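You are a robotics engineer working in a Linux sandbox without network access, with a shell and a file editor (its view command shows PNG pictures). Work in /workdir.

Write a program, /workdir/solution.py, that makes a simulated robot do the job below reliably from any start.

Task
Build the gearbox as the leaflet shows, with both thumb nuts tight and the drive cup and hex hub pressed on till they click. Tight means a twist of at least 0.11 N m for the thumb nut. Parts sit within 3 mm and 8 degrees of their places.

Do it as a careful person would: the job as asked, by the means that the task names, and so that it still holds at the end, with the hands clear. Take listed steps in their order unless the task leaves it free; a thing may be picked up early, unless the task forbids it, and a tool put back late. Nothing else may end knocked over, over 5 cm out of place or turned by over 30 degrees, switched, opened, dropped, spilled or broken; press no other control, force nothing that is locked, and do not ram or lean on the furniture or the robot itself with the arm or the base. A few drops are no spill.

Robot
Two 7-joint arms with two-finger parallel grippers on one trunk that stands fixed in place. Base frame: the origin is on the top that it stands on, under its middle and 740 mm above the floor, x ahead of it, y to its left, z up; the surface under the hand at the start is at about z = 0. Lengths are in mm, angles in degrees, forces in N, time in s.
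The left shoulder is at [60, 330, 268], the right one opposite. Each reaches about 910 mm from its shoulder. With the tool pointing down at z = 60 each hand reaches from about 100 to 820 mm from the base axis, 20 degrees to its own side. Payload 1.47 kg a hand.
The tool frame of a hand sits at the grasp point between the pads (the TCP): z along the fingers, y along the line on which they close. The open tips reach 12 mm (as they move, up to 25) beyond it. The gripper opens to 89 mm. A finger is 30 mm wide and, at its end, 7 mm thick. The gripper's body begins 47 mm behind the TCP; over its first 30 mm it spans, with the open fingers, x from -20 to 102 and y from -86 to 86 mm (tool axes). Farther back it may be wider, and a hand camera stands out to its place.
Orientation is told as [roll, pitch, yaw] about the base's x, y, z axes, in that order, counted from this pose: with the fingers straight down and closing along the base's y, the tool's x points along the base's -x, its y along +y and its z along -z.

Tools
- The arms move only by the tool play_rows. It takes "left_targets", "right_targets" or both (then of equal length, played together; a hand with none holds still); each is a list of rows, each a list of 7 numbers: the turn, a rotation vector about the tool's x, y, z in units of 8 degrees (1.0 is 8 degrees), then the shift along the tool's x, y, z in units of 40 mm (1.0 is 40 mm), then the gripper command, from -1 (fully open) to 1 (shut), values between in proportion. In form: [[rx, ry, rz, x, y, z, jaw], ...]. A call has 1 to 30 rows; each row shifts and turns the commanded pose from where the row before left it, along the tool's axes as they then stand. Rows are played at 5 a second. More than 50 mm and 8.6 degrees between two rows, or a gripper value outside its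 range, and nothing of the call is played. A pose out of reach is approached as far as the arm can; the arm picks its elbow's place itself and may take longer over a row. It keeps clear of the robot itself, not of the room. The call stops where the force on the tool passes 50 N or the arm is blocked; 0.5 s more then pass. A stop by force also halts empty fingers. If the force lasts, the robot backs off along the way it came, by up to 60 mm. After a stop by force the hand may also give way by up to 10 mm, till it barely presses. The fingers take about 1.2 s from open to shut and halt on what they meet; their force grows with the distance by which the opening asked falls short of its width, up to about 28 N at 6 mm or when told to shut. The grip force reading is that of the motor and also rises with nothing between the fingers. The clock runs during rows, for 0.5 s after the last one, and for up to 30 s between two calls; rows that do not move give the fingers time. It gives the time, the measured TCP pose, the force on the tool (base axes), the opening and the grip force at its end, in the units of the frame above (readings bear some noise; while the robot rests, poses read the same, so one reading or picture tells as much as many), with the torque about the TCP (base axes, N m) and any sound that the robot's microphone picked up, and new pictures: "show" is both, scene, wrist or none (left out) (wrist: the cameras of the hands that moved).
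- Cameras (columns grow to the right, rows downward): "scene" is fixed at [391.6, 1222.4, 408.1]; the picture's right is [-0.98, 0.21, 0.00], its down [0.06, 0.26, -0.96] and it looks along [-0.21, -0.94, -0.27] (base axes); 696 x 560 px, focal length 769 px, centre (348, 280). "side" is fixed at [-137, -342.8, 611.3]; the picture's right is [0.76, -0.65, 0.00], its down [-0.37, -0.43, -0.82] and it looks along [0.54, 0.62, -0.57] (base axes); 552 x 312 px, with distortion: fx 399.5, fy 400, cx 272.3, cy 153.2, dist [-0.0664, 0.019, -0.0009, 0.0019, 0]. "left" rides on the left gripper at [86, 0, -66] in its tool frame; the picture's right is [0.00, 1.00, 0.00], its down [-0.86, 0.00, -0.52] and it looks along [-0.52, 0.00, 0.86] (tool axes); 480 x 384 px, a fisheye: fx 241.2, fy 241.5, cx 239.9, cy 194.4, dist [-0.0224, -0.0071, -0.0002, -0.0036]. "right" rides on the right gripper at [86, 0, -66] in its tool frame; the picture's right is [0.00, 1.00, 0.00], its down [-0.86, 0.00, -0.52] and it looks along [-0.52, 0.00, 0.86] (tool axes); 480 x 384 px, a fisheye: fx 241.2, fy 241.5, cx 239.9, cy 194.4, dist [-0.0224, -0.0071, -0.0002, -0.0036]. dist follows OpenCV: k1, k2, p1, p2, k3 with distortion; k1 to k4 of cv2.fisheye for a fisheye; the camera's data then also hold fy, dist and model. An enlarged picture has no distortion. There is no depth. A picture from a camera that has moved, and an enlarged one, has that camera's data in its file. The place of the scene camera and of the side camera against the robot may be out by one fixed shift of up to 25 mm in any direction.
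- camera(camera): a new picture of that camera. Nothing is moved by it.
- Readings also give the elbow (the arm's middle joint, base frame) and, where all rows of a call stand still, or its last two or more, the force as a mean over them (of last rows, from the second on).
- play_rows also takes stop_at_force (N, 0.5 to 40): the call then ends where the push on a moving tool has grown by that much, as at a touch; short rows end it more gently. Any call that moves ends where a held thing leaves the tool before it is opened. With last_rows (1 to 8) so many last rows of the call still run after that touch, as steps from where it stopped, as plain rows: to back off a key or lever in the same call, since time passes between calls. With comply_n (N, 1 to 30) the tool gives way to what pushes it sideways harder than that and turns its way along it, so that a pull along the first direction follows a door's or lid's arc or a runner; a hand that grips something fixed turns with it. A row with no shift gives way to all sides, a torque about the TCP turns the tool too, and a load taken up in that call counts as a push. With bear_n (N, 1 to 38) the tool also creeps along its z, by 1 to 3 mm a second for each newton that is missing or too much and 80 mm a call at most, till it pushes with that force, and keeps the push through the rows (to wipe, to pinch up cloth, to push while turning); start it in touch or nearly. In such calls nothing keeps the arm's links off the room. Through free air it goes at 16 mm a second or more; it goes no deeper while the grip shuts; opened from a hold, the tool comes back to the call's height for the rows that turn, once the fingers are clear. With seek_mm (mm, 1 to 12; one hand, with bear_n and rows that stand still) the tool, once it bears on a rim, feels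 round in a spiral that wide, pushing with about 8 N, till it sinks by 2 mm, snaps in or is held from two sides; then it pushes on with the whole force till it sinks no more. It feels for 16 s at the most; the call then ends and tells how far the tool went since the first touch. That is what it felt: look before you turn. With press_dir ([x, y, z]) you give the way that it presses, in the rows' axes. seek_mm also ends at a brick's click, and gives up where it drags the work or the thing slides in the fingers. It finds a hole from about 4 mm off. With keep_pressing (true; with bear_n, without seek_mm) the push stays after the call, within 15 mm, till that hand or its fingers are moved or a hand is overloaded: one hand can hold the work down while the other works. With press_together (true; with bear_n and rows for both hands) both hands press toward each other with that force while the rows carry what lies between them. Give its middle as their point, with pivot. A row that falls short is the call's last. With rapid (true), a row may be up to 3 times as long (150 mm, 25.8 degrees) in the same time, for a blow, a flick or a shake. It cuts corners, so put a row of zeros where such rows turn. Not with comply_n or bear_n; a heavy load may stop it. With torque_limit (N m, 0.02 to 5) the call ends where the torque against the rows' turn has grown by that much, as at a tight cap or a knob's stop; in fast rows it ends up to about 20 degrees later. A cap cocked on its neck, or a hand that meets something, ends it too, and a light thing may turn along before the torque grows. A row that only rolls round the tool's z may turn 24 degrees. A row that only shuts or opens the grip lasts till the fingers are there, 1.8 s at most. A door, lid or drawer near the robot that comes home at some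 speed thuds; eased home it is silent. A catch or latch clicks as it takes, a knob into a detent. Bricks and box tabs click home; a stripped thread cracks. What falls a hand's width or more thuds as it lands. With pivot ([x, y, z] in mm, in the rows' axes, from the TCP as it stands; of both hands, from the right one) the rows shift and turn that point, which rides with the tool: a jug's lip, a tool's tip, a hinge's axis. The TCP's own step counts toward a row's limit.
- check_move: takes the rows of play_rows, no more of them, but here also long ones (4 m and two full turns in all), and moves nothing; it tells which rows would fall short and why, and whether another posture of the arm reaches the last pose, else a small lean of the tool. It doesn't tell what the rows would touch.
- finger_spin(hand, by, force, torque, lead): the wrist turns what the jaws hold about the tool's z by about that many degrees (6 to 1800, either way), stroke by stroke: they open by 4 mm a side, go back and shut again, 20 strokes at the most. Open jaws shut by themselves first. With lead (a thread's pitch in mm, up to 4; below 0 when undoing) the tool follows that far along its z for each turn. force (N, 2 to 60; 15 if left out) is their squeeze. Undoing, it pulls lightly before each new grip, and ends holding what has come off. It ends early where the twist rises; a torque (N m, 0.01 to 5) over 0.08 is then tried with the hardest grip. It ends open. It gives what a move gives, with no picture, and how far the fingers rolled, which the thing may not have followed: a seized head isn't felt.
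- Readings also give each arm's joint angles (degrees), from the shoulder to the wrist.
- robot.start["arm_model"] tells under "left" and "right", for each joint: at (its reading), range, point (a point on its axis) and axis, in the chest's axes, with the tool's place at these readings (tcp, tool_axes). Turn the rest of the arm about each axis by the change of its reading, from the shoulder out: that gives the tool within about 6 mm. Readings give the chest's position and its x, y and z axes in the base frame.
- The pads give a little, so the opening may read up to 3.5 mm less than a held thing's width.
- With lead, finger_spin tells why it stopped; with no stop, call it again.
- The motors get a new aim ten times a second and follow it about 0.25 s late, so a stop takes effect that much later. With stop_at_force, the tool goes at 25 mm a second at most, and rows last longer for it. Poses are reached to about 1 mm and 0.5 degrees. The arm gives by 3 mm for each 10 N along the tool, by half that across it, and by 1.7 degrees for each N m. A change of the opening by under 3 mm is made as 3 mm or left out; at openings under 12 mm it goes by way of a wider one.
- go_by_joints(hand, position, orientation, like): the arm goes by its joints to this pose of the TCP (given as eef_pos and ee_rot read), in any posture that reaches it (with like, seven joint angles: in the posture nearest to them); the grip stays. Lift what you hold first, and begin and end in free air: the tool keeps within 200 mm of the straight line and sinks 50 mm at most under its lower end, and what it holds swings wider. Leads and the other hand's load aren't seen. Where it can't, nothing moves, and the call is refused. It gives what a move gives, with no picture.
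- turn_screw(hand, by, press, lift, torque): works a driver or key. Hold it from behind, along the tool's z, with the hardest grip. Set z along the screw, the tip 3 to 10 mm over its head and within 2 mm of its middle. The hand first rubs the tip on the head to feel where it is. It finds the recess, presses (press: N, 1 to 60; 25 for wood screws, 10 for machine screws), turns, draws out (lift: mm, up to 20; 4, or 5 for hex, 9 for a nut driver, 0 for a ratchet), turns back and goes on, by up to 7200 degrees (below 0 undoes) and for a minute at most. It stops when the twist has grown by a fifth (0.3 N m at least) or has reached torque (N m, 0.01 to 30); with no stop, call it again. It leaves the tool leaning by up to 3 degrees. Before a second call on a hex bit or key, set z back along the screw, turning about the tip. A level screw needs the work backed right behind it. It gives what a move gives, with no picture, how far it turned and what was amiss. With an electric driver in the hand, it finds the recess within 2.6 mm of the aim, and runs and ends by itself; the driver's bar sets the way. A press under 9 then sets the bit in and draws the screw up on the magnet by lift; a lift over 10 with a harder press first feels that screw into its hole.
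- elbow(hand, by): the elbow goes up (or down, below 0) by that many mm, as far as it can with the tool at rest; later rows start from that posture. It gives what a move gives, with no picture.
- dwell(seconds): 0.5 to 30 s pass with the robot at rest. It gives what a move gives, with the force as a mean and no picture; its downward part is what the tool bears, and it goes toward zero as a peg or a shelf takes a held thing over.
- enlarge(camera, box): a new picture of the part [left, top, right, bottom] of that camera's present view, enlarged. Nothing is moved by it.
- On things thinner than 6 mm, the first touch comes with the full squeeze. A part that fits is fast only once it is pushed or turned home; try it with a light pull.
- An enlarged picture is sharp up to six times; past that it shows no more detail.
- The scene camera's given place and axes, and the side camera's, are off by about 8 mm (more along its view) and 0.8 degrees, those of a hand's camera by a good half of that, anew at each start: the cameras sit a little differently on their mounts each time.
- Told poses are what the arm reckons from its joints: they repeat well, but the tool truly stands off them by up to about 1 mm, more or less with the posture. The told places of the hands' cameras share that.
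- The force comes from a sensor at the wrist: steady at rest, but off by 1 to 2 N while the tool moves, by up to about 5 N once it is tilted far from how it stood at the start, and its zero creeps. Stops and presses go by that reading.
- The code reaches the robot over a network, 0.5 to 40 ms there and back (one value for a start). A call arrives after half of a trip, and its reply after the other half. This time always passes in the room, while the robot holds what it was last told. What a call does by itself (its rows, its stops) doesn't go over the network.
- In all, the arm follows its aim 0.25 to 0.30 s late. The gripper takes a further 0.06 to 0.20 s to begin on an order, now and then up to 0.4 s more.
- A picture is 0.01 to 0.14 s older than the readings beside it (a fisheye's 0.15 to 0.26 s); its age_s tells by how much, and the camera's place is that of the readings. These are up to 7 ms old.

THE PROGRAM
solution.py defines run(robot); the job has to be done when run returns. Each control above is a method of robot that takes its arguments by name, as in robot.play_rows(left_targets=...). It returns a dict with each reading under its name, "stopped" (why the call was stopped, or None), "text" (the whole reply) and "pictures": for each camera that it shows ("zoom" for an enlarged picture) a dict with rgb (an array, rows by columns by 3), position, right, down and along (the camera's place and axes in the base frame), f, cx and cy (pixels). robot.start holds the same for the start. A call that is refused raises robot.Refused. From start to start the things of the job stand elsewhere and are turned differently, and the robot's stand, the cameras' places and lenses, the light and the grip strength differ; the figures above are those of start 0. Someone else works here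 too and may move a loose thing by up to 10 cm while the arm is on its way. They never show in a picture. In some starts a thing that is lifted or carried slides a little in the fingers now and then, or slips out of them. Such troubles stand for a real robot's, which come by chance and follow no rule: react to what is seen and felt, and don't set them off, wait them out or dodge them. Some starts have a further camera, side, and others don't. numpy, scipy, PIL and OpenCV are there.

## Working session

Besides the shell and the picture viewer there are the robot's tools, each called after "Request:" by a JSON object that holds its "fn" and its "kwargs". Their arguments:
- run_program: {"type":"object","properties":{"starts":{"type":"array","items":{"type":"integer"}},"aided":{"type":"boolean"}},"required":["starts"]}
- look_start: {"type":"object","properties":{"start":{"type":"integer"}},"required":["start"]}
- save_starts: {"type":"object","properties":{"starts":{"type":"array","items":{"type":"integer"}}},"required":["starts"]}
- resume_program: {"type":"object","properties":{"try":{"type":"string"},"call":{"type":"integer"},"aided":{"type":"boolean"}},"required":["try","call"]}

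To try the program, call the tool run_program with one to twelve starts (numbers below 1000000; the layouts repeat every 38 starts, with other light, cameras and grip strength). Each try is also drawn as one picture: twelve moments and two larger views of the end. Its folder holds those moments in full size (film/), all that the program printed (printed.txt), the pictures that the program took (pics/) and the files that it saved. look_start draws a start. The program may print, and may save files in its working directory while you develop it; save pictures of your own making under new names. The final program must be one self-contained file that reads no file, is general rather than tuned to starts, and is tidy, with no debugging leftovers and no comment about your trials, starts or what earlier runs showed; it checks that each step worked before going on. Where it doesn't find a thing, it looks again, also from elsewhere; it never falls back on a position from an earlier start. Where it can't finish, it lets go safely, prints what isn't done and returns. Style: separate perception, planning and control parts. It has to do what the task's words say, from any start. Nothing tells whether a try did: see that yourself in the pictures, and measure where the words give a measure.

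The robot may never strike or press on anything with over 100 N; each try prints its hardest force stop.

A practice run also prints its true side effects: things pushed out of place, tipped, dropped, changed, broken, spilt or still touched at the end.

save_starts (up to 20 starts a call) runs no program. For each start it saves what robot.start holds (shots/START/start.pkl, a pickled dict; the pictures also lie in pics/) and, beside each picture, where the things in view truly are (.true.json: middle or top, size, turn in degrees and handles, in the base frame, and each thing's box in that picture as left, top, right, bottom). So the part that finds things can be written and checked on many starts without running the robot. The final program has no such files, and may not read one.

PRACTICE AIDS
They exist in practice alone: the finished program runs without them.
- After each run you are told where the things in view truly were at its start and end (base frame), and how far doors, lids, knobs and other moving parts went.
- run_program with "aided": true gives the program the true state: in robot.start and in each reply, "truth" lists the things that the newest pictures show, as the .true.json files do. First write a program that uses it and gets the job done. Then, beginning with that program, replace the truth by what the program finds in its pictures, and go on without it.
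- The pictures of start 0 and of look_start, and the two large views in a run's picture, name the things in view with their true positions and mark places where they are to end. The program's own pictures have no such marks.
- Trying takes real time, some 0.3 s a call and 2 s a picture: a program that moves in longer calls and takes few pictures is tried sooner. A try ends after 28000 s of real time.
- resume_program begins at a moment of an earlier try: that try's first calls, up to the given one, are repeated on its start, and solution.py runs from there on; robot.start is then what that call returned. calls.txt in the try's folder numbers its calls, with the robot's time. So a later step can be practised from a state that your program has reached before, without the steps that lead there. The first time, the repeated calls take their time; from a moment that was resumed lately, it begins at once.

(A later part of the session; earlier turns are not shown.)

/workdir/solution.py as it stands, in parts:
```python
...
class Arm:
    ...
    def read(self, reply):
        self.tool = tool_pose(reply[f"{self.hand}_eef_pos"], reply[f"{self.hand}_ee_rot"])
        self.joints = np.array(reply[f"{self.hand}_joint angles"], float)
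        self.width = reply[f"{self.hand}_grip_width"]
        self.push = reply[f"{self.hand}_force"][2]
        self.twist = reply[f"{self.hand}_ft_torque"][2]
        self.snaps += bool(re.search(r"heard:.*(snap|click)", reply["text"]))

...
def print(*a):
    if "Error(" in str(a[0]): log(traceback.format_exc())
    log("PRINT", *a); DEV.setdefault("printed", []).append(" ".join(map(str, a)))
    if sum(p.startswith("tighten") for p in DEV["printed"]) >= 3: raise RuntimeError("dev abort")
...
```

```bash
cd /workdir && cat src/20_view.py; awk 'length>120' src/*.py
```

```text
# ======================================================================================
# Perception: pictures, and fitting a shape to their edges
# ======================================================================================

class View:
    """A picture together with its camera."""

    def __init__(self, picture, correction=np.eye(4)):
        axes = np.column_stack([picture[key] for key in ("right", "down", "along")])
        self.told = pose(picture["position"], Rotation.from_matrix(axes).as_matrix())
        self.pose = self.told @ correction
        self.rgb = np.asarray(picture["rgb"], np.float32)
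        self.smooth = cv2.GaussianBlur(self.rgb, (0, 0), 0.8)
        self.height, self.width = self.rgb.shape[:2]
        self.focal = np.array([picture["f"], picture.get("fy", picture["f"])], float)
        self.centre = np.array([picture["cx"], picture["cy"]], float) - 0.5
        self.model, self.dist = picture.get("model"), picture.get("dist")
        grain = np.linalg.norm(self.smooth[::4, 2::4] - self.smooth[::4, :-2:4], axis=2)
        self.grain = max(0.4, float(np.median(grain)) / 2)
        self.maps = {}

    @property
    def eye(self):
        return self.pose[:3, 3]

    def pixels(self, local):
        """Where points given in the camera's frame show."""
        if self.model == "fisheye":
            off = np.maximum(np.hypot(local[..., 0], local[..., 1]), 1e-9)
            angle = np.minimum(np.arctan2(off, local[..., 2]), 1.45)
            bent = angle * (1 + sum(k * angle ** (2 * i + 2) for i, k in enumerate(self.dist)))
            flat = local[..., :2] * (bent / off)[..., None]
        else:
            flat = local[..., :2] / np.maximum(local[..., 2:], 1e-3)
        return flat * self.focal + self.centre

    def project(self, points):
        return self.pixels(apply(inverse(self.pose), points))

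    def inside(self, pixels, border=2):
        return np.all((pixels >= border)
                      & (pixels < np.array([self.width, self.height]) - 1 - border), axis=-1)

    def scale_at(self, point):
        """Pixels for each mm at this point, in an enlarged picture."""
        return self.focal[0] / max(30.0, (point - self.eye) @ self.pose[:3, 2])

    def sample(self, pixels):
        pixels = np.asarray(pixels, np.float32)
        return cv2.remap(self.smooth, pixels[..., 0], pixels[..., 1], cv2.INTER_LINEAR,
                         borderMode=cv2.BORDER_REPLICATE)

    def edge_maps(self, shrink):
        """How strong an edge the shrunk picture has at each pixel, for eight directions."""
        if shrink in self.maps:
            return self.maps[shrink]
        small = cv2.resize(self.rgb, None, fx=shrink, fy=shrink, interpolation=cv2.INTER_AREA)
        small = cv2.GaussianBlur(np.log(small + 25), (0, 0), 0.7)
        dx, dy = (cv2.Sobel(small, cv2.CV_32F, *order) / 8 for order in ((1, 0), (0, 1)))
        maps = []
        for cos, sin in polygon(16, 1.0)[:8].astype(np.float32):
            across = np.linalg.norm(cos * dx + sin * dy, axis=2)
            along = np.linalg.norm(cos * dy - sin * dx, axis=2)
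            strength = np.maximum(across - along, 0) ** 2
            strength /= strength + 0.04 ** 2
            maps.append(cv2.GaussianBlur(strength, (0, 0), 0.7)
                        - 0.7 * cv2.GaussianBlur(strength, (0, 0), 4))
        self.maps[shrink] = np.array(maps)
        return self.maps[shrink]


def drawn_edges(view, shape, local, blockers=(), every=1):
    """The edge points of a shape at this pose in the camera's frame that show in the view.

    Gives the points, their pixels and the edges' normals in the picture.
    """
    edges = shape.seen_edges(inverse(local)[:3, 3], every)
    points = apply(local, edges[:, :3])
    pixels = view.pixels(points)
    along = view.pixels(points + 0.1 * edges[:, 3:] @ local[:3, :3].T) - pixels
    keep = view.inside(pixels, 4)
    for other, where in blockers:
        to_other = inverse(where) @ view.pose
        keep[keep] = ~other.hides(apply(to_other, points[keep]), to_other[:3, 3], margin=0.4)
    return edges[keep, :3], pixels[keep], unit(along[keep, ::-1] * (1, -1))


def nearest_edges(view, pixels, normals, reach):
    """For each pixel, the offset along its normal to a picture edge, and that edge's worth."""
    steps = np.arange(-np.ceil(2 * reach) - 2, np.ceil(2 * reach) + 2.5, 1.0)
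    line = pixels[:, None] + normals[:, None] * steps[:, None]
    side = 1.5 * normals[:, None, ::-1] * (1, -1)
    before, after = view.sample(line - side), view.sample(line + side)
    colours = (before + view.sample(line) + after) / 3
    slope = np.linalg.norm(colours[:, 2:] - colours[:, :-2], axis=2) / 2
    askew = np.linalg.norm(after - before, axis=2)[:, 2:-2] / 3
    left, middle, right = slope[:, :-2], slope[:, 1:-1], slope[:, 2:]
    peak = (middle >= left) & (middle > right) & (askew < 0.7 * middle)
    worth = peak * middle ** 2 / (middle ** 2 + (2.5 * view.grain) ** 2)
    rank = worth * middle ** 0.35 * np.exp(-0.5 * (steps[2:-2] / reach) ** 2)
    best = np.arange(len(pixels)), rank.argmax(axis=1)
    bend = np.minimum(left[best] - 2 * middle[best] + right[best], -1e-6)
    offset = steps[2:-2][best[1]] + np.clip(0.5 * (left[best] - right[best]) / bend, -0.5, 0.5)
    return offset, worth[best]


@dataclass
class Fit:
    """A fitted pose, and the share of its edges that the picture bears out."""
    pose: np.ndarray
    score: float


@dataclass(frozen=True, eq=False)
class Doubt:
    """How far a guess may be off: shifts along three axes and turns about them."""
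    shifts: tuple
    turns: tuple
    axes: np.ndarray = field(default_factory=lambda: np.eye(3))

    def information(self, free_axis):
        covariance = np.diag(np.square(self.shifts + self.turns)).astype(float)
        covariance[3:, 3:] += 30 ** 2 * np.outer(free_axis @ self.axes, free_axis @ self.axes)
        return np.linalg.inv(covariance)


def borne_out(worths, normals):
    """The mean worth of some edges; less if those of one direction are lacking, as along a mere line."""
    weights = (normals @ polygon(16, 1.0)[:8].T) ** 8
    by_direction = (worths @ weights + 3 * worths.mean()) / (weights.sum(axis=0) + 3)
    return float(min(worths.mean(), 2 * by_direction.min()))


def fit_shape(view, shape, guess, doubt, blockers, spins=False):
    """Moves a guessed pose till the shape's edges lie on those of the picture."""
    frame = pose(apply(guess, shape.middle), doubt.axes)
    rest, camera = inverse(frame) @ guess, inverse(view.pose) @ frame
    prior = doubt.information(guess[:3, 2] * spins)
    change = np.zeros(6)
    for reach in (1.1, 0.7, 0.5, 0.3, 0.2, 0.15):
        points, pixels, normals = drawn_edges(view, shape, camera @ nudge(change) @ rest, blockers)
        if len(points) < 25:
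            return Fit(guess, 0.0)
        points = apply(rest, points)
        width = max(1.2, reach * view.scale_at(frame[:3, 3]))
        offset, worth = nearest_edges(view, pixels, normals, width)

        def misses(six):
            moved = view.pixels(apply(camera @ nudge(six), points))
            return np.sum((moved - pixels) * normals, axis=1) - offset

        slopes = np.column_stack([(misses(change + 0.01 * e) + offset) / 0.01 for e in np.eye(6)])
        matched = change
        for _ in range(5):
            now = slopes @ (change - matched) - offset
            weight = worth / (1 + (now / (0.6 * width)) ** 2) ** 2 / (2.5 * width) ** 2
            normal = slopes.T @ (slopes * weight[:, None]) + prior
            change = change - np.linalg.solve(normal, slopes.T @ (weight * now) + prior @ change)
    worth = worth * np.exp(-0.5 * (misses(change) / (0.8 * width)) ** 2)
    _, distinct = np.unique(np.round(pixels / (0.5 * view.scale_at(frame[:3, 3]))), axis=0, return_index=True)
    shown = len(points) / max(1, len(drawn_edges(view, shape, camera @ nudge(change) @ rest)[0]))
    return Fit(frame @ nudge(change) @ rest, borne_out(worth[distinct], normals[distinct]) * min(1.0, shown / 0.4))


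def colour_share(view, kind, where):
    """The share of a part's widest piece that shows in the part's colour, if it has this pose."""
    solid = max(kind.plain.solids, key=lambda solid: solid.radius ** 2 * (solid.top - solid.foot))
    inner = np.array([solid.rim(solid.foot + share * (solid.top - solid.foot), 0.3 * solid.radius)[:, :3]
                      for share in (0.2, 0.5, 0.8)])
    rgb = view.sample(view.project(apply(where, inner)))
    return float(kind.colour.likeness(rgb, np.median(view.rgb.mean(axis=2))).mean())


def best_of(fits):
    return max(fits, key=lambda fit: fit.score)


def sweep(view, shape, guesses, reach, cell, blockers, plane):
    """Slides each guessed pose over a plane to where its edges match best; the best come first."""
    shrink = min(1.0, round(1 / (cell * view.scale_at(apply(guesses[0], shape.middle))), 2))
    maps = view.edge_maps(shrink)
    steps = np.arange(-int(reach / cell / 1.2), reach / cell / 1.2) * cell * 1.2
    slides = np.stack(np.meshgrid(steps, steps), axis=-1).reshape(-1, 2)
    slides = slides[np.hypot(*slides.T) <= reach] @ plane
    moves = (slides @ view.pose[:3, :3]).astype(np.float32)
    every = max(2, int(shape.size / 9))
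    fits = []
    for guess in guesses:
        local = inverse(view.pose) @ guess
        points, _, normals = drawn_edges(view, shape, local, blockers, every)
        if len(points) >= 15:
            way = np.round(np.arctan2(normals[:, 1], normals[:, 0]) / np.pi * 8).astype(int) % 8
            pixels = view.pixels(apply(local, points).astype(np.float32) + moves[:, None])
            column, row = (np.clip((pixels[..., i] + 0.5) * shrink, 0, maps.shape[2 - i] - 1).astype(int)
                           for i in (0, 1))
            scores = maps[way, row, column].sum(axis=1) / (len(points) + 10)
            fits.append(Fit(pose(slides[scores.argmax()]) @ guess, float(scores.max())))
    return sorted(fits, key=lambda fit: -fit.score)


def rivals(kind, fits, count, apart):
    """Of these ranked fits, the first few at each tilt that differ in the way they point."""
    ways = {}
    for fit in fits:
        others = ways.setdefault(round(tilt_of(fit.pose) / 20), [])
        way = fit.pose[:3, 2 if kind.round else 0]
        if (fit.score > 0.5 * fits[0].score and len(others) < count
                and all(angle_between(way, other) >= apart for other in others)):
            others.append(way)
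            yield fit


def recognise(view, kind, guesses, reach, doubt, blockers):
    """The best fit of a part within reach of any guess, along the first two axes of the doubt."""
    plane = doubt.axes.T[:2]
    roughs = sweep(view, kind.plain, guesses, reach, np.clip(kind.shape.size / 30, 0.6, 1.5), blockers, plane)
    detailed = kind.round and kind.period > 0
    if detailed:
        phases = [turn("z", angle) for angle in np.arange(0, kind.period, min(kind.period / 3, 20))]
        roughs = [fit for rough in rivals(kind, roughs, 8, 0)
                  for fit in sweep(view, kind.shape, [rough.pose @ phase for phase in phases], 4.0, 0.5,
                                   blockers, plane)[:1]]
        roughs.sort(key=lambda fit: -fit.score)
    fits = [fit_shape(view, kind.shape, rough.pose, doubt, blockers, detailed)
            for rough in list(rivals(kind, roughs, 3, 4 if detailed else 15))[:5]]
    return best_of(fits + [Fit(guesses[0], 0.0)])


def orientations(kind, tilts):
    """The tilts and yaws at which to try a part."""
    if not kind.round:
        return [(0, yaw) for yaw in np.arange(0, kind.period or 360, 4)]
    return [(tilt, yaw) for tilt in tilts for yaw in (range(0, 360, 12) if tilt % 180 else (0,))]
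```

```bash
cd /workdir && grep -h "left the fingers" runs/*/log.txt | sed 's/.*: the //' | sort | uniq -c
```

```text
      4 base left the fingers
     17 bearing left the fingers
      2 cluster gear left the fingers
      4 drive cup left the fingers
      6 hex hub left the fingers
      6 output gear left the fingers
      3 thumb nut left the fingers
```

Request:
{"fn": "run_program", "kwargs": {"starts": [268,271,273,276,280,282,283,284,286,288,298,299]}}

```text
start 268: the program ran to its end; ended at 927 s after 538 calls; force stops 0; side effects: none; picture: runs/051_start268/film.png
truly, at the start (base frame, mm): gearbox base middle [245.0, -178.0, 27.0], turned 10.0 degrees; skate bearing middle [250.0, 100.0, 17.0], turned -107.0 degrees; skate bearing middle [238.0, 60.0, 17.0], turned -107.0 degrees; skate bearing middle [225.0, 20.0, 17.0], turned -107.0 degrees; skate bearing middle [290.0, 88.0, 17.0], turned -107.0 degrees; skate bearing middle [278.0, 48.0, 17.0], turned -107.0 degrees; skate bearing middle [266.0, 8.0, 17.0], turned -107.0 degrees; input gear middle [424.0, -233.0, 28.0], turned 73.0 degrees; cluster gear middle [347.0, -322.0, 21.0], turned -75.0 degrees; output gear middle [257.0, -439.0, 28.0], turned -58.0 degrees; gearbox cover middle [418.0, -75.0, 16.0], turned 61.0 degrees; thumb nut middle [351.0, -191.0, 7.0], turned 116.0 degrees; thumb nut middle [58.0, -203.0, 7.0], turned -35.0 degrees; drive cup middle [422.0, -332.0, 8.0], turned 79.0 degrees; hex hub middle [319.0, -498.0, 8.0], turned -85.0 degrees; leaflet middle [596.0, -270.0, 133.0], turned -90.0 degrees
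truly, at the end (base frame, mm): gearbox base middle [353.0, 21.0, 27.0], turned 57.0 degrees; skate bearing middle [369.0, 45.0, 41.0], turned -62.0 degrees; skate bearing middle [335.0, -8.0, 41.0], turned -122.0 degrees; skate bearing middle [351.0, 18.0, 41.0], turned -62.0 degrees; skate bearing middle [369.0, 45.0, 9.0], turned -62.0 degrees; skate bearing middle [335.0, -8.0, 9.0], turned -74.0 degrees; skate bearing middle [351.0, 18.0, 9.0], turned -62.0 degrees; input gear middle [335.0, -8.0, 33.0], turned 57.0 degrees; cluster gear middle [351.0, 18.0, 26.0], turned 88.0 degrees; output gear middle [369.0, 46.0, 33.0], turned 165.0 degrees; gearbox cover middle [353.0, 21.0, 26.0], turned 58.0 degrees; thumb nut middle [319.0, -32.0, 49.0], turned 151.0 degrees; thumb nut middle [387.0, 74.0, 49.0], turned 166.0 degrees; drive cup middle [335.0, -8.0, 58.0], turned 14.0 degrees; hex hub middle [369.0, 46.0, 57.0], turned -150.0 degrees; shock body middle [300.0, 470.0, 75.0], turned -90.0 degrees
2372s 538 calls; 0 troubles; The gearbox is built.

start 271: the program ran to its end; ended at 858 s after 488 calls; force stops 0; side effects: none; picture: runs/051_start271/film.png
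truly, at the start (base frame, mm): gearbox base middle [383.0, -478.0, 27.0], turned -107.0 degrees; skate bearing middle [211.0, 82.0, 17.0], turned -115.0 degrees; skate bearing middle [193.0, 44.0, 17.0], turned -115.0 degrees; skate bearing middle [175.0, 6.0, 17.0], turned -115.0 degrees; skate bearing middle [249.0, 64.0, 17.0], turned -115.0 degrees; skate bearing middle [231.0, 26.0, 17.0], turned -115.0 degrees; skate bearing middle [213.0, -12.0, 17.0], turned -115.0 degrees; input gear middle [148.0, -399.0, 28.0], turned 12.0 degrees; cluster gear middle [390.0, -180.0, 21.0], turned -96.0 degrees; output gear middle [221.0, -151.0, 28.0], turned -91.0 degrees; gearbox cover middle [380.0, -80.0, 16.0], turned -162.0 degrees; thumb nut middle [332.0, -347.0, 7.0], turned -133.0 degrees; thumb nut middle [168.0, -92.0, 7.0], turned 127.0 degrees; drive cup middle [486.0, -287.0, 8.0], turned 176.0 degrees; hex hub middle [465.0, -223.0, 8.0], turned 132.0 degrees; leaflet middle [619.0, -220.0, 133.0], turned -90.0 degrees
truly, at the end (base frame, mm): gearbox base middle [347.0, 16.0, 27.0], turned 28.0 degrees; skate bearing middle [317.0, 1.0, 41.0], turned -97.0 degrees; skate bearing middle [345.0, 15.0, 41.0], turned -118.0 degrees; skate bearing middle [373.0, 30.0, 41.0], turned -125.0 degrees; skate bearing middle [317.0, 1.0, 9.0], turned -106.0 degrees; skate bearing middle [345.0, 15.0, 9.0], turned -75.0 degrees; skate bearing middle [372.0, 30.0, 9.0], turned -61.0 degrees; input gear middle [317.0, 1.0, 33.0], turned 42.0 degrees; cluster gear middle [345.0, 15.0, 26.0], turned -7.0 degrees; output gear middle [372.0, 30.0, 33.0], turned -2.0 degrees; gearbox cover middle [347.0, 17.0, 26.0], turned 28.0 degrees; thumb nut middle [403.0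, 46.0, 49.0], turned -116.0 degrees; thumb nut middle [292.0, -13.0, 49.0], turned 15.0 degrees; drive cup middle [317.0, 0.0, 58.0], turned -42.0 degrees; hex hub middle [372.0, 30.0, 57.0], turned -150.0 degrees; shock body middle [300.0, 470.0, 75.0], turned -90.0 degrees
2317s 488 calls; 0 troubles; The gearbox is built.

start 273: the program ran to its end; ended at 854 s after 498 calls; force stops 0; side effects: none; picture: runs/051_start273/film.png
truly, at the start (base frame, mm): gearbox base middle [356.0, -307.0, 27.0], turned 104.0 degrees; skate bearing middle [142.0, -40.0, 17.0], turned -73.0 degrees; skate bearing middle [154.0, -80.0, 17.0], turned -73.0 degrees; skate bearing middle [167.0, -120.0, 17.0], turned -73.0 degrees; skate bearing middle [182.0, -28.0, 17.0], turned -73.0 degrees; skate bearing middle [195.0, -68.0, 17.0], turned -73.0 degrees; skate bearing middle [207.0, -108.0, 17.0], turned -73.0 degrees; input gear middle [328.0, -425.0, 28.0], turned -98.0 degrees; cluster gear middle [361.0, -565.0, 21.0], turned 35.0 degrees; output gear middle [173.0, -286.0, 28.0], turned 143.0 degrees; gearbox cover middle [407.0, -141.0, 16.0], turned -88.0 degrees; thumb nut middle [154.0, -443.0, 7.0], turned -107.0 degrees; thumb nut middle [229.0, -235.0, 7.0], turned -4.0 degrees; drive cup middle [277.0, -230.0, 8.0], turned 147.0 degrees; hex hub middle [138.0, -587.0, 8.0], turned -120.0 degrees; rod end middle [360.0, 180.0, 27.0], turned -90.0 degrees
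truly, at the end (base frame, mm): gearbox base middle [358.0, -301.0, 27.0], turned 103.0 degrees; skate bearing middle [352.0, -273.0, 41.0], turned -85.0 degrees; skate bearing middle [366.0, -334.0, 41.0], turned 129.0 degrees; skate bearing middle [358.0, -304.0, 9.0], turned 134.0 degrees; skate bearing middle [359.0, -304.0, 41.0], turned -148.0 degrees; skate bearing middle [352.0, -274.0, 9.0], turned -57.0 degrees; skate bearing middle [366.0, -334.0, 9.0], turned -104.0 degrees; input gear middle [366.0, -334.0, 33.0], turned -99.0 degrees; cluster gear middle [358.0, -304.0, 26.0], turned 3.0 degrees; output gear middle [352.0, -273.0, 33.0], turned 111.0 degrees; gearbox cover middle [358.0, -301.0, 26.0], turned 103.0 degrees; thumb nut middle [344.0, -240.0, 49.0], turned -85.0 degrees; thumb nut middle [373.0, -363.0, 49.0], turned -30.0 degrees; drive cup middle [366.0, -334.0, 58.0], turned 86.0 degrees; hex hub middle [352.0, -273.0, 57.0], turned 14.0 degrees; long spring middle [350.0, 495.0, 23.0], turned -90.0 degrees
2230s 498 calls; 3 troubles; fit the IN bearing in the cover: the bearing left the fingers The gearbox is built.

start 276: the program ran to its end; ended at 896 s after 517 calls; force stops 0; side effects: none; picture: runs/051_start276/film.png
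truly, at the start (base frame, mm): gearbox base middle [364.0, 148.0, 27.0], turned 144.0 degrees; skate bearing middle [174.0, 329.0, 17.0], turned -87.0 degrees; skate bearing middle [176.0, 287.0, 17.0], turned -87.0 degrees; skate bearing middle [178.0, 245.0, 17.0], turned -87.0 degrees; skate bearing middle [216.0, 330.0, 17.0], turned -87.0 degrees; skate bearing middle [218.0, 289.0, 17.0], turned -87.0 degrees; skate bearing middle [220.0, 247.0, 17.0], turned -87.0 degrees; input gear middle [182.0, 110.0, 28.0], turned -48.0 degrees; cluster gear middle [127.0, -15.0, 21.0], turned -176.0 degrees; output gear middle [233.0, 165.0, 28.0], turned 84.0 degrees; gearbox cover middle [315.0, 328.0, 16.0], turned 114.0 degrees; thumb nut middle [162.0, 169.0, 7.0], turned 146.0 degrees; thumb nut middle [346.0, -74.0, 7.0], turned 23.0 degrees; drive cup middle [123.0, -145.0, 8.0], turned 130.0 degrees; hex hub middle [247.0, -239.0, 8.0], turned -19.0 degrees; rod end middle [310.0, 530.0, 27.0], turned -90.0 degrees
truly, at the end (base frame, mm): gearbox base middle [370.0, 154.0, 27.0], turned 143.0 degrees; skate bearing middle [347.0, 171.0, 41.0], turned -179.0 degrees; skate bearing middle [397.0, 133.0, 41.0], turned -160.0 degrees; skate bearing middle [347.0, 171.0, 9.0], turned -134.0 degrees; skate bearing middle [372.0, 152.0, 41.0], turned -120.0 degrees; skate bearing middle [372.0, 152.0, 9.0], turned -42.0 degrees; skate bearing middle [397.0, 133.0, 9.0], turned 86.0 degrees; input gear middle [397.0, 133.0, 33.0], turned -20.0 degrees; cluster gear middle [372.0, 152.0, 26.0], turned -176.0 degrees; output gear middle [347.0, 171.0, 33.0], turned 69.0 degrees; gearbox cover middle [369.0, 153.0, 26.0], turned 143.0 degrees; thumb nut middle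 [420.0, 116.0, 49.0], turned 31.0 degrees; thumb nut middle [319.0, 191.0, 49.0], turned 58.0 degrees; drive cup middle [397.0, 133.0, 58.0], turned -155.0 degrees; hex hub middle [347.0, 171.0, 57.0], turned 150.0 degrees; shock body middle [250.0, 720.0, 75.0], turned -90.0 degrees
2349s 517 calls; 1 troubles; fit the OUT bearing in the cover: the bearing left the fingers The gearbox is built.

start 280: the program ran to its end; ended at 907 s after 521 calls; force stops 0; side effects: none; picture: runs/051_start280/film.png
truly, at the start (base frame, mm): gearbox base middle [300.0, -243.0, 27.0], turned -98.0 degrees; skate bearing middle [231.0, -21.0, 17.0], turned -71.0 degrees; skate bearing middle [245.0, -61.0, 17.0], turned -71.0 degrees; skate bearing middle [258.0, -101.0, 17.0], turned -71.0 degrees; skate bearing middle [271.0, -8.0, 17.0], turned -71.0 degrees; skate bearing middle [284.0, -47.0, 17.0], turned -71.0 degrees; skate bearing middle [298.0, -87.0, 17.0], turned -71.0 degrees; input gear middle [409.0, -434.0, 28.0], turned -162.0 degrees; cluster gear middle [396.0, -518.0, 21.0], turned 17.0 degrees; output gear middle [209.0, -192.0, 28.0], turned -31.0 degrees; gearbox cover middle [420.0, -34.0, 16.0], turned 58.0 degrees; thumb nut middle [402.0, -308.0, 7.0], turned 39.0 degrees; thumb nut middle [480.0, -248.0, 7.0], turned 43.0 degrees; drive cup middle [384.0, -185.0, 8.0], turned -145.0 degrees; hex hub middle [441.0, -361.0, 8.0], turned 12.0 degrees; bearing rack middle [264.0, -54.0, 9.0], turned -71.0 degrees
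truly, at the end (base frame, mm): gearbox base middle [302.0, -240.0, 27.0], turned -100.0 degrees; skate bearing middle [302.0, -237.0, 41.0], turned 1.0 degrees; skate bearing middle [297.0, -267.0, 9.0], turned -153.0 degrees; skate bearing middle [307.0, -206.0, 9.0], turned -150.0 degrees; skate bearing middle [297.0, -267.0, 41.0], turned 123.0 degrees; skate bearing middle [307.0, -206.0, 41.0], turned -103.0 degrees; skate bearing middle [302.0, -237.0, 9.0], turned -100.0 degrees; input gear middle [307.0, -206.0, 33.0], turned -179.0 degrees; cluster gear middle [302.0, -237.0, 26.0], turned 14.0 degrees; output gear middle [297.0, -267.0, 33.0], turned -66.0 degrees; gearbox cover middle [301.0, -239.0, 26.0], turned -99.0 degrees; thumb nut middle [312.0, -178.0, 49.0], turned -16.0 degrees; thumb nut middle [291.0, -302.0, 49.0], turned -41.0 degrees; drive cup middle [307.0, -206.0, 58.0], turned 0.0 degrees; hex hub middle [297.0, -267.0, 57.0], turned -91.0 degrees; long spring middle [350.0, 495.0, 23.0], turned -90.0 degrees
2373s 521 calls; 4 troubles; fit the OUT bearing in the cover: the bearing left the fingers The gearbox is built.

start 282: the program ran to its end; ended at 959 s after 564 calls; force stops 0; side effects: none; picture: runs/051_start282/film.png
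truly, at the start (base frame, mm): gearbox base middle [322.0, 470.0, 27.0], turned 90.0 degrees; skate bearing middle [162.0, 555.0, 17.0], turned -90.0 degrees; skate bearing middle [163.0, 513.0, 17.0], turned -90.0 degrees; skate bearing middle [163.0, 471.0, 17.0], turned -90.0 degrees; skate bearing middle [204.0, 555.0, 17.0], turned -90.0 degrees; skate bearing middle [205.0, 513.0, 17.0], turned -90.0 degrees; skate bearing middle [205.0, 471.0, 17.0], turned -90.0 degrees; input gear middle [403.0, 124.0, 28.0], turned 39.0 degrees; cluster gear middle [237.0, 365.0, 21.0], turned -84.0 degrees; output gear middle [63.0, 180.0, 28.0], turned -105.0 degrees; gearbox cover middle [378.0, 300.0, 16.0], turned 75.0 degrees; thumb nut middle [455.0, 56.0, 7.0], turned 128.0 degrees; thumb nut middle [274.0, 277.0, 7.0], turned -11.0 degrees; drive cup middle [139.0, 404.0, 8.0], turned -145.0 degrees; hex hub middle [406.0, 32.0, 8.0], turned -67.0 degrees; gear rack middle [245.0, 145.0, 6.0], turned -90.0 degrees
truly, at the end (base frame, mm): gearbox base middle [280.0, 3.0, 27.0], turned -2.0 degrees; skate bearing middle [308.0, 3.0, 41.0], turned -122.0 degrees; skate bearing middle [245.0, 5.0, 41.0], turned -105.0 degrees; skate bearing middle [277.0, 3.0, 9.0], turned -122.0 degrees; skate bearing middle [277.0, 3.0, 41.0], turned 87.0 degrees; skate bearing middle [308.0, 3.0, 9.0], turned -91.0 degrees; skate bearing middle [245.0, 5.0, 9.0], turned -122.0 degrees; input gear middle [245.0, 5.0, 33.0], turned -13.0 degrees; cluster gear middle [277.0, 3.0, 26.0], turned -86.0 degrees; output gear middle [308.0, 3.0, 33.0], turned -16.0 degrees; gearbox cover middle [280.0, 3.0, 26.0], turned -2.0 degrees; thumb nut middle [217.0, 5.0, 49.0], turned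 29.0 degrees; thumb nut middle [343.0, 1.0, 49.0], turned -72.0 degrees; drive cup middle [245.0, 4.0, 58.0], turned -20.0 degrees; hex hub middle [308.0, 3.0, 57.0], turned -15.0 degrees; filament spool middle [584.0, -332.0, 96.0], turned 50.0 degrees
2366s 564 calls; 1 troubles; fit the OUT thumb nut: the thumb nut left the fingers The gearbox is built.

start 283: the program ran to its end; ended at 962 s after 558 calls; force stops 0; side effects: none; picture: runs/051_start283/film.png
truly, at the start (base frame, mm): gearbox base middle [405.0, -338.0, 27.0], turned 53.0 degrees; skate bearing middle [112.0, -98.0, 17.0], turned -77.0 degrees; skate bearing middle [121.0, -139.0, 17.0], turned -77.0 degrees; skate bearing middle [131.0, -180.0, 17.0], turned -77.0 degrees; skate bearing middle [153.0, -89.0, 17.0], turned -77.0 degrees; skate bearing middle [162.0, -130.0, 17.0], turned -77.0 degrees; skate bearing middle [172.0, -171.0, 17.0], turned -77.0 degrees; input gear middle [254.0, -304.0, 28.0], turned 176.0 degrees; cluster gear middle [371.0, -463.0, 21.0], turned 79.0 degrees; output gear middle [104.0, -519.0, 28.0], turned 2.0 degrees; gearbox cover middle [387.0, -152.0, 16.0], turned 60.0 degrees; thumb nut middle [190.0, -353.0, 7.0], turned 140.0 degrees; thumb nut middle [190.0, -242.0, 7.0], turned 142.0 degrees; drive cup middle [324.0, -542.0, 8.0], turned -3.0 degrees; hex hub middle [496.0, -501.0, 8.0], turned -55.0 degrees; gear rack middle [245.0, -455.0, 6.0], turned -90.0 degrees
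truly, at the end (base frame, mm): gearbox base middle [302.0, -79.0, 27.0], turned -148.0 degrees; skate bearing middle [305.0, -77.0, 41.0], turned -58.0 degrees; skate bearing middle [331.0, -60.0, 41.0], turned -137.0 degrees; skate bearing middle [278.0, -93.0, 41.0], turned -118.0 degrees; skate bearing middle [305.0, -77.0, 9.0], turned -88.0 degrees; skate bearing middle [331.0, -60.0, 9.0], turned 0.0 degrees; skate bearing middle [278.0, -93.0, 9.0], turned -57.0 degrees; input gear middle [331.0, -60.0, 33.0], turned 149.0 degrees; cluster gear middle [305.0, -77.0, 26.0], turned -175.0 degrees; output gear middle [278.0, -93.0, 33.0], turned 20.0 degrees; gearbox cover middle [302.0, -79.0, 26.0], turned -148.0 degrees; thumb nut middle [249.0, -112.0, 49.0], turned 72.0 degrees; thumb nut middle [355.0, -45.0, 49.0], turned 14.0 degrees; drive cup middle [331.0, -60.0, 58.0], turned -58.0 degrees; hex hub middle [278.0, -93.0, 57.0], turned -151.0 degrees; gear rack middle [245.0, -455.0, 6.0], turned -90.0 degrees
2500s 558 calls; 3 troubles; the hex hub did not go in The gearbox is built.

start 284: the program ran to its end; ended at 888 s after 489 calls; force stops 0; side effects: none; picture: runs/051_start284/film.png
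truly, at the start (base frame, mm): gearbox base middle [329.0, 325.0, 27.0], turned 178.0 degrees; skate bearing middle [209.0, 570.0, 17.0], turned -112.0 degrees; skate bearing middle [193.0, 531.0, 17.0], turned -112.0 degrees; skate bearing middle [178.0, 492.0, 17.0], turned -112.0 degrees; skate bearing middle [248.0, 554.0, 17.0], turned -112.0 degrees; skate bearing middle [232.0, 515.0, 17.0], turned -112.0 degrees; skate bearing middle [216.0, 476.0, 17.0], turned -112.0 degrees; input gear middle [481.0, 174.0, 28.0], turned 144.0 degrees; cluster gear middle [131.0, 227.0, 21.0], turned 68.0 degrees; output gear middle [357.0, 208.0, 28.0], turned 177.0 degrees; gearbox cover middle [433.0, 530.0, 16.0], turned -12.0 degrees; thumb nut middle [336.0, 137.0, 7.0], turned -68.0 degrees; thumb nut middle [367.0, 262.0, 7.0], turned 61.0 degrees; drive cup middle [263.0, 261.0, 8.0], turned -177.0 degrees; hex hub middle [198.0, 270.0, 8.0], turned 98.0 degrees; leaflet middle [622.0, 230.0, 133.0], turned -88.0 degrees
truly, at the end (base frame, mm): gearbox base middle [402.0, 82.0, 27.0], turned 28.0 degrees; skate bearing middle [427.0, 95.0, 41.0], turned 89.0 degrees; skate bearing middle [372.0, 65.0, 41.0], turned 29.0 degrees; skate bearing middle [427.0, 95.0, 9.0], turned 87.0 degrees; skate bearing middle [399.0, 80.0, 41.0], turned 100.0 degrees; skate bearing middle [400.0, 80.0, 9.0], turned 24.0 degrees; skate bearing middle [372.0, 65.0, 9.0], turned -142.0 degrees; input gear middle [372.0, 65.0, 33.0], turned 112.0 degrees; cluster gear middle [400.0, 80.0, 26.0], turned -175.0 degrees; output gear middle [427.0, 95.0, 33.0], turned 130.0 degrees; gearbox cover middle [402.0, 82.0, 26.0], turned 29.0 degrees; thumb nut middle [347.0, 52.0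, 49.0], turned -153.0 degrees; thumb nut middle [457.0, 112.0, 49.0], turned 7.0 degrees; drive cup middle [373.0, 65.0, 58.0], turned 104.0 degrees; hex hub middle [427.0, 95.0, 57.0], turned 15.0 degrees; filament spool middle [584.0, -332.0, 96.0], turned 50.0 degrees
2309s 489 calls; 0 troubles; The gearbox is built.

start 286: the program ran to its end; ended at 855 s after 510 calls; force stops 0; side effects: none; picture: runs/051_start286/film.png
truly, at the start (base frame, mm): gearbox base middle [336.0, 351.0, 27.0], turned -3.0 degrees; skate bearing middle [254.0, 181.0, 17.0], turned -85.0 degrees; skate bearing middle [258.0, 139.0, 17.0], turned -85.0 degrees; skate bearing middle [261.0, 97.0, 17.0], turned -85.0 degrees; skate bearing middle [296.0, 184.0, 17.0], turned -85.0 degrees; skate bearing middle [300.0, 142.0, 17.0], turned -85.0 degrees; skate bearing middle [303.0, 101.0, 17.0], turned -85.0 degrees; input gear middle [455.0, -86.0, 28.0], turned 90.0 degrees; cluster gear middle [208.0, -313.0, 21.0], turned -141.0 degrees; output gear middle [426.0, -223.0, 28.0], turned 147.0 degrees; gearbox cover middle [422.0, 222.0, 16.0], turned -13.0 degrees; thumb nut middle [324.0, -60.0, 7.0], turned -43.0 degrees; thumb nut middle [442.0, 3.0, 7.0], turned -168.0 degrees; drive cup middle [371.0, -53.0, 8.0], turned -161.0 degrees; hex hub middle [80.0, -63.0, 8.0], turned 96.0 degrees; leaflet middle [624.0, 32.0, 133.0], turned -88.0 degrees
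truly, at the end (base frame, mm): gearbox base middle [327.0, 27.0, 27.0], turned -3.0 degrees; skate bearing middle [355.0, 25.0, 41.0], turned -35.0 degrees; skate bearing middle [293.0, 28.0, 41.0], turned -150.0 degrees; skate bearing middle [324.0, 27.0, 9.0], turned -40.0 degrees; skate bearing middle [324.0, 26.0, 41.0], turned -88.0 degrees; skate bearing middle [355.0, 25.0, 9.0], turned -100.0 degrees; skate bearing middle [292.0, 28.0, 9.0], turned -118.0 degrees; input gear middle [293.0, 29.0, 33.0], turned 132.0 degrees; cluster gear middle [324.0, 27.0, 26.0], turned -131.0 degrees; output gear middle [355.0, 25.0, 33.0], turned -142.0 degrees; gearbox cover middle [327.0, 26.0, 26.0], turned -3.0 degrees; thumb nut middle [264.0, 30.0, 49.0], turned -41.0 degrees; thumb nut middle [390.0, 23.0, 49.0], turned 170.0 degrees; drive cup middle [293.0, 29.0, 58.0], turned 30.0 degrees; hex hub middle [355.0, 25.0, 57.0], turned -15.0 degrees; shock body middle [300.0, 670.0, 75.0], turned -90.0 degrees
2258s 510 calls; 1 troubles; fit the OUT bearing in the cover: the bearing left the fingers The gearbox is built.

start 288: the program ran to its end; ended at 984 s after 575 calls; force stops 0; side effects: none; picture: runs/051_start288/film.png
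truly, at the start (base frame, mm): gearbox base middle [180.0, 398.0, 27.0], turned -94.0 degrees; skate bearing middle [271.0, 503.0, 17.0], turned -103.0 degrees; skate bearing middle [262.0, 462.0, 17.0], turned -103.0 degrees; skate bearing middle [253.0, 421.0, 17.0], turned -103.0 degrees; skate bearing middle [312.0, 494.0, 17.0], turned -103.0 degrees; skate bearing middle [303.0, 453.0, 17.0], turned -103.0 degrees; skate bearing middle [294.0, 412.0, 17.0], turned -103.0 degrees; input gear middle [246.0, -94.0, 28.0], turned -119.0 degrees; cluster gear middle [460.0, 126.0, 21.0], turned 28.0 degrees; output gear middle [414.0, 209.0, 28.0], turned 61.0 degrees; gearbox cover middle [309.0, 287.0, 16.0], turned 70.0 degrees; thumb nut middle [445.0, 286.0, 7.0], turned 65.0 degrees; thumb nut middle [96.0, 150.0, 7.0], turned 118.0 degrees; drive cup middle [331.0, 105.0, 8.0], turned -172.0 degrees; hex hub middle [463.0, 38.0, 8.0], turned 50.0 degrees; gear rack middle [245.0, 45.0, 6.0], turned -90.0 degrees
truly, at the end (base frame, mm): gearbox base middle [357.0, 1.0, 27.0], turned -122.0 degrees; skate bearing middle [342.0, -23.0, 41.0], turned -40.0 degrees; skate bearing middle [375.0, 30.0, 41.0], turned -92.0 degrees; skate bearing middle [359.0, 4.0, 9.0], turned -163.0 degrees; skate bearing middle [359.0, 4.0, 41.0], turned -62.0 degrees; skate bearing middle [342.0, -23.0, 9.0], turned -43.0 degrees; skate bearing middle [375.0, 30.0, 9.0], turned 178.0 degrees; input gear middle [375.0, 30.0, 33.0], turned -60.0 degrees; cluster gear middle [359.0, 4.0, 26.0], turned 12.0 degrees; output gear middle [342.0, -23.0, 33.0], turned -10.0 degrees; gearbox cover middle [357.0, 1.0, 26.0], turned -122.0 degrees; thumb nut middle [324.0, -52.0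, 49.0], turned -48.0 degrees; thumb nut middle [391.0, 54.0, 49.0], turned 167.0 degrees; drive cup middle [375.0, 30.0, 58.0], turned -91.0 degrees; hex hub middle [342.0, -23.0, 57.0], turned -30.0 degrees; filament spool middle [584.0, -432.0, 96.0], turned 50.0 degrees
2614s 575 calls; 3 troubles; the drive cup did not go in The gearbox is built.

start 298: the program ran to its end; ended at 886 s after 531 calls; force stops 0; side effects: none; picture: runs/051_start298/film.png
truly, at the start (base frame, mm): gearbox base middle [318.0, 202.0, 27.0], turned -138.0 degrees; skate bearing middle [159.0, 221.0, 17.0], turned -126.0 degrees; skate bearing middle [134.0, 187.0, 17.0], turned -126.0 degrees; skate bearing middle [109.0, 153.0, 17.0], turned -126.0 degrees; skate bearing middle [193.0, 196.0, 17.0], turned -126.0 degrees; skate bearing middle [168.0, 162.0, 17.0], turned -126.0 degrees; skate bearing middle [143.0, 128.0, 17.0], turned -126.0 degrees; input gear middle [385.0, -234.0, 28.0], turned -47.0 degrees; cluster gear middle [410.0, -114.0, 21.0], turned -57.0 degrees; output gear middle [323.0, -247.0, 28.0], turned 112.0 degrees; gearbox cover middle [347.0, 362.0, 16.0], turned -170.0 degrees; thumb nut middle [84.0, -248.0, 7.0], turned 53.0 degrees; thumb nut middle [306.0, -11.0, 7.0], turned 135.0 degrees; drive cup middle [375.0, 58.0, 8.0], turned 166.0 degrees; hex hub middle [451.0, -46.0, 8.0], turned 110.0 degrees; rod end middle [360.0, 480.0, 27.0], turned -90.0 degrees
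truly, at the end (base frame, mm): gearbox base middle [323.0, 200.0, 27.0], turned -140.0 degrees; skate bearing middle [302.0, 182.0, 9.0], turned -86.0 degrees; skate bearing middle [349.0, 222.0, 41.0], turned -92.0 degrees; skate bearing middle [302.0, 182.0, 41.0], turned -170.0 degrees; skate bearing middle [349.0, 222.0, 9.0], turned -100.0 degrees; skate bearing middle [325.0, 202.0, 9.0], turned -159.0 degrees; skate bearing middle [325.0, 202.0, 41.0], turned -61.0 degrees; input gear middle [349.0, 222.0, 33.0], turned -49.0 degrees; cluster gear middle [325.0, 202.0, 26.0], turned -89.0 degrees; output gear middle [302.0, 182.0, 33.0], turned -171.0 degrees; gearbox cover middle [323.0, 200.0, 26.0], turned -140.0 degrees; thumb nut middle [275.0, 160.0, 49.0], turned -43.0 degrees; thumb nut middle [371.0, 241.0, 49.0], turned 81.0 degrees; drive cup middle [349.0, 222.0, 58.0], turned -104.0 degrees; hex hub middle [302.0, 182.0, 57.0], turned -135.0 degrees; shock body middle [300.0, 670.0, 75.0], turned -90.0 degrees
2330s 531 calls; 2 troubles; fit the output gear: the output gear is not where it was The gearbox is built.

start 299: the program ran to its end; ended at 854 s after 488 calls; force stops 0; side effects: none; picture: runs/051_start299/film.png
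truly, at the start (base frame, mm): gearbox base middle [345.0, 292.0, 27.0], turned -107.0 degrees; skate bearing middle [240.0, 496.0, 17.0], turned -95.0 degrees; skate bearing middle [237.0, 454.0, 17.0], turned -95.0 degrees; skate bearing middle [233.0, 412.0, 17.0], turned -95.0 degrees; skate bearing middle [282.0, 492.0, 17.0], turned -95.0 degrees; skate bearing middle [278.0, 450.0, 17.0], turned -95.0 degrees; skate bearing middle [275.0, 409.0, 17.0], turned -95.0 degrees; input gear middle [448.0, -69.0, 28.0], turned -136.0 degrees; cluster gear middle [148.0, 175.0, 21.0], turned 139.0 degrees; output gear middle [169.0, 266.0, 28.0], turned -139.0 degrees; gearbox cover middle [494.0, 457.0, 16.0], turned 50.0 degrees; thumb nut middle [262.0, 247.0, 7.0], turned 142.0 degrees; thumb nut middle [86.0, 107.0, 7.0], turned 163.0 degrees; drive cup middle [342.0, -4.0, 8.0], turned 44.0 degrees; hex hub middle [314.0, 118.0, 8.0], turned -15.0 degrees; leaflet middle [618.0, 147.0, 133.0], turned -92.0 degrees
truly, at the end (base frame, mm): gearbox base middle [346.0, 300.0, 27.0], turned -109.0 degrees; skate bearing middle [337.0, 273.0, 41.0], turned -19.0 degrees; skate bearing middle [357.0, 333.0, 41.0], turned -94.0 degrees; skate bearing middle [347.0, 303.0, 9.0], turned -79.0 degrees; skate bearing middle [347.0, 303.0, 41.0], turned -169.0 degrees; skate bearing middle [337.0, 273.0, 9.0], turned -40.0 degrees; skate bearing middle [357.0, 333.0, 9.0], turned -82.0 degrees; input gear middle [357.0, 333.0, 33.0], turned -18.0 degrees; cluster gear middle [347.0, 303.0, 26.0], turned 123.0 degrees; output gear middle [337.0, 273.0, 33.0], turned -154.0 degrees; gearbox cover middle [346.0, 301.0, 26.0], turned -109.0 degrees; thumb nut middle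 [366.0, 360.0, 49.0], turned 138.0 degrees; thumb nut middle [326.0, 240.0, 49.0], turned 95.0 degrees; drive cup middle [357.0, 333.0, 58.0], turned -76.0 degrees; hex hub middle [337.0, 273.0, 57.0], turned 149.0 degrees; filament spool middle [584.0, -432.0, 96.0], turned 50.0 degrees
2302s 488 calls; 2 troubles; the hex hub did not go in The gearbox is built.
```

```bash
cd /workdir && bash tools/b.sh final && wc solution.py && awk 'length>120' solution.py | head && grep -n -i -E "log\.txt|open\(|pickle|truth|debug|SKIP|UNTIL|imwrite|\.save\(" solution.py | head -20; python -c "import ast;ast.parse(open('solution.py').read());print('ok')"; cat tools/b.sh
```

```text
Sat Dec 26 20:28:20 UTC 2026
  2858  15992 139359 solution.py
ok
#!/bin/bash
# b.sh final | b.sh SKIP_NUTS UNTIL
cd /workdir
if [ "$1" = final ]; then cat src/*.py > solution.py
else cat src/*.py > solution.py; echo "SKIP_NUTS, UNTIL, DROP, SEED = $1, ${2:-0}, ${3:-0}, ${4:-0}" >> solution.py; cat tools/dev_tail.py >> solution.py; fi
python -c "import solution"; date
```

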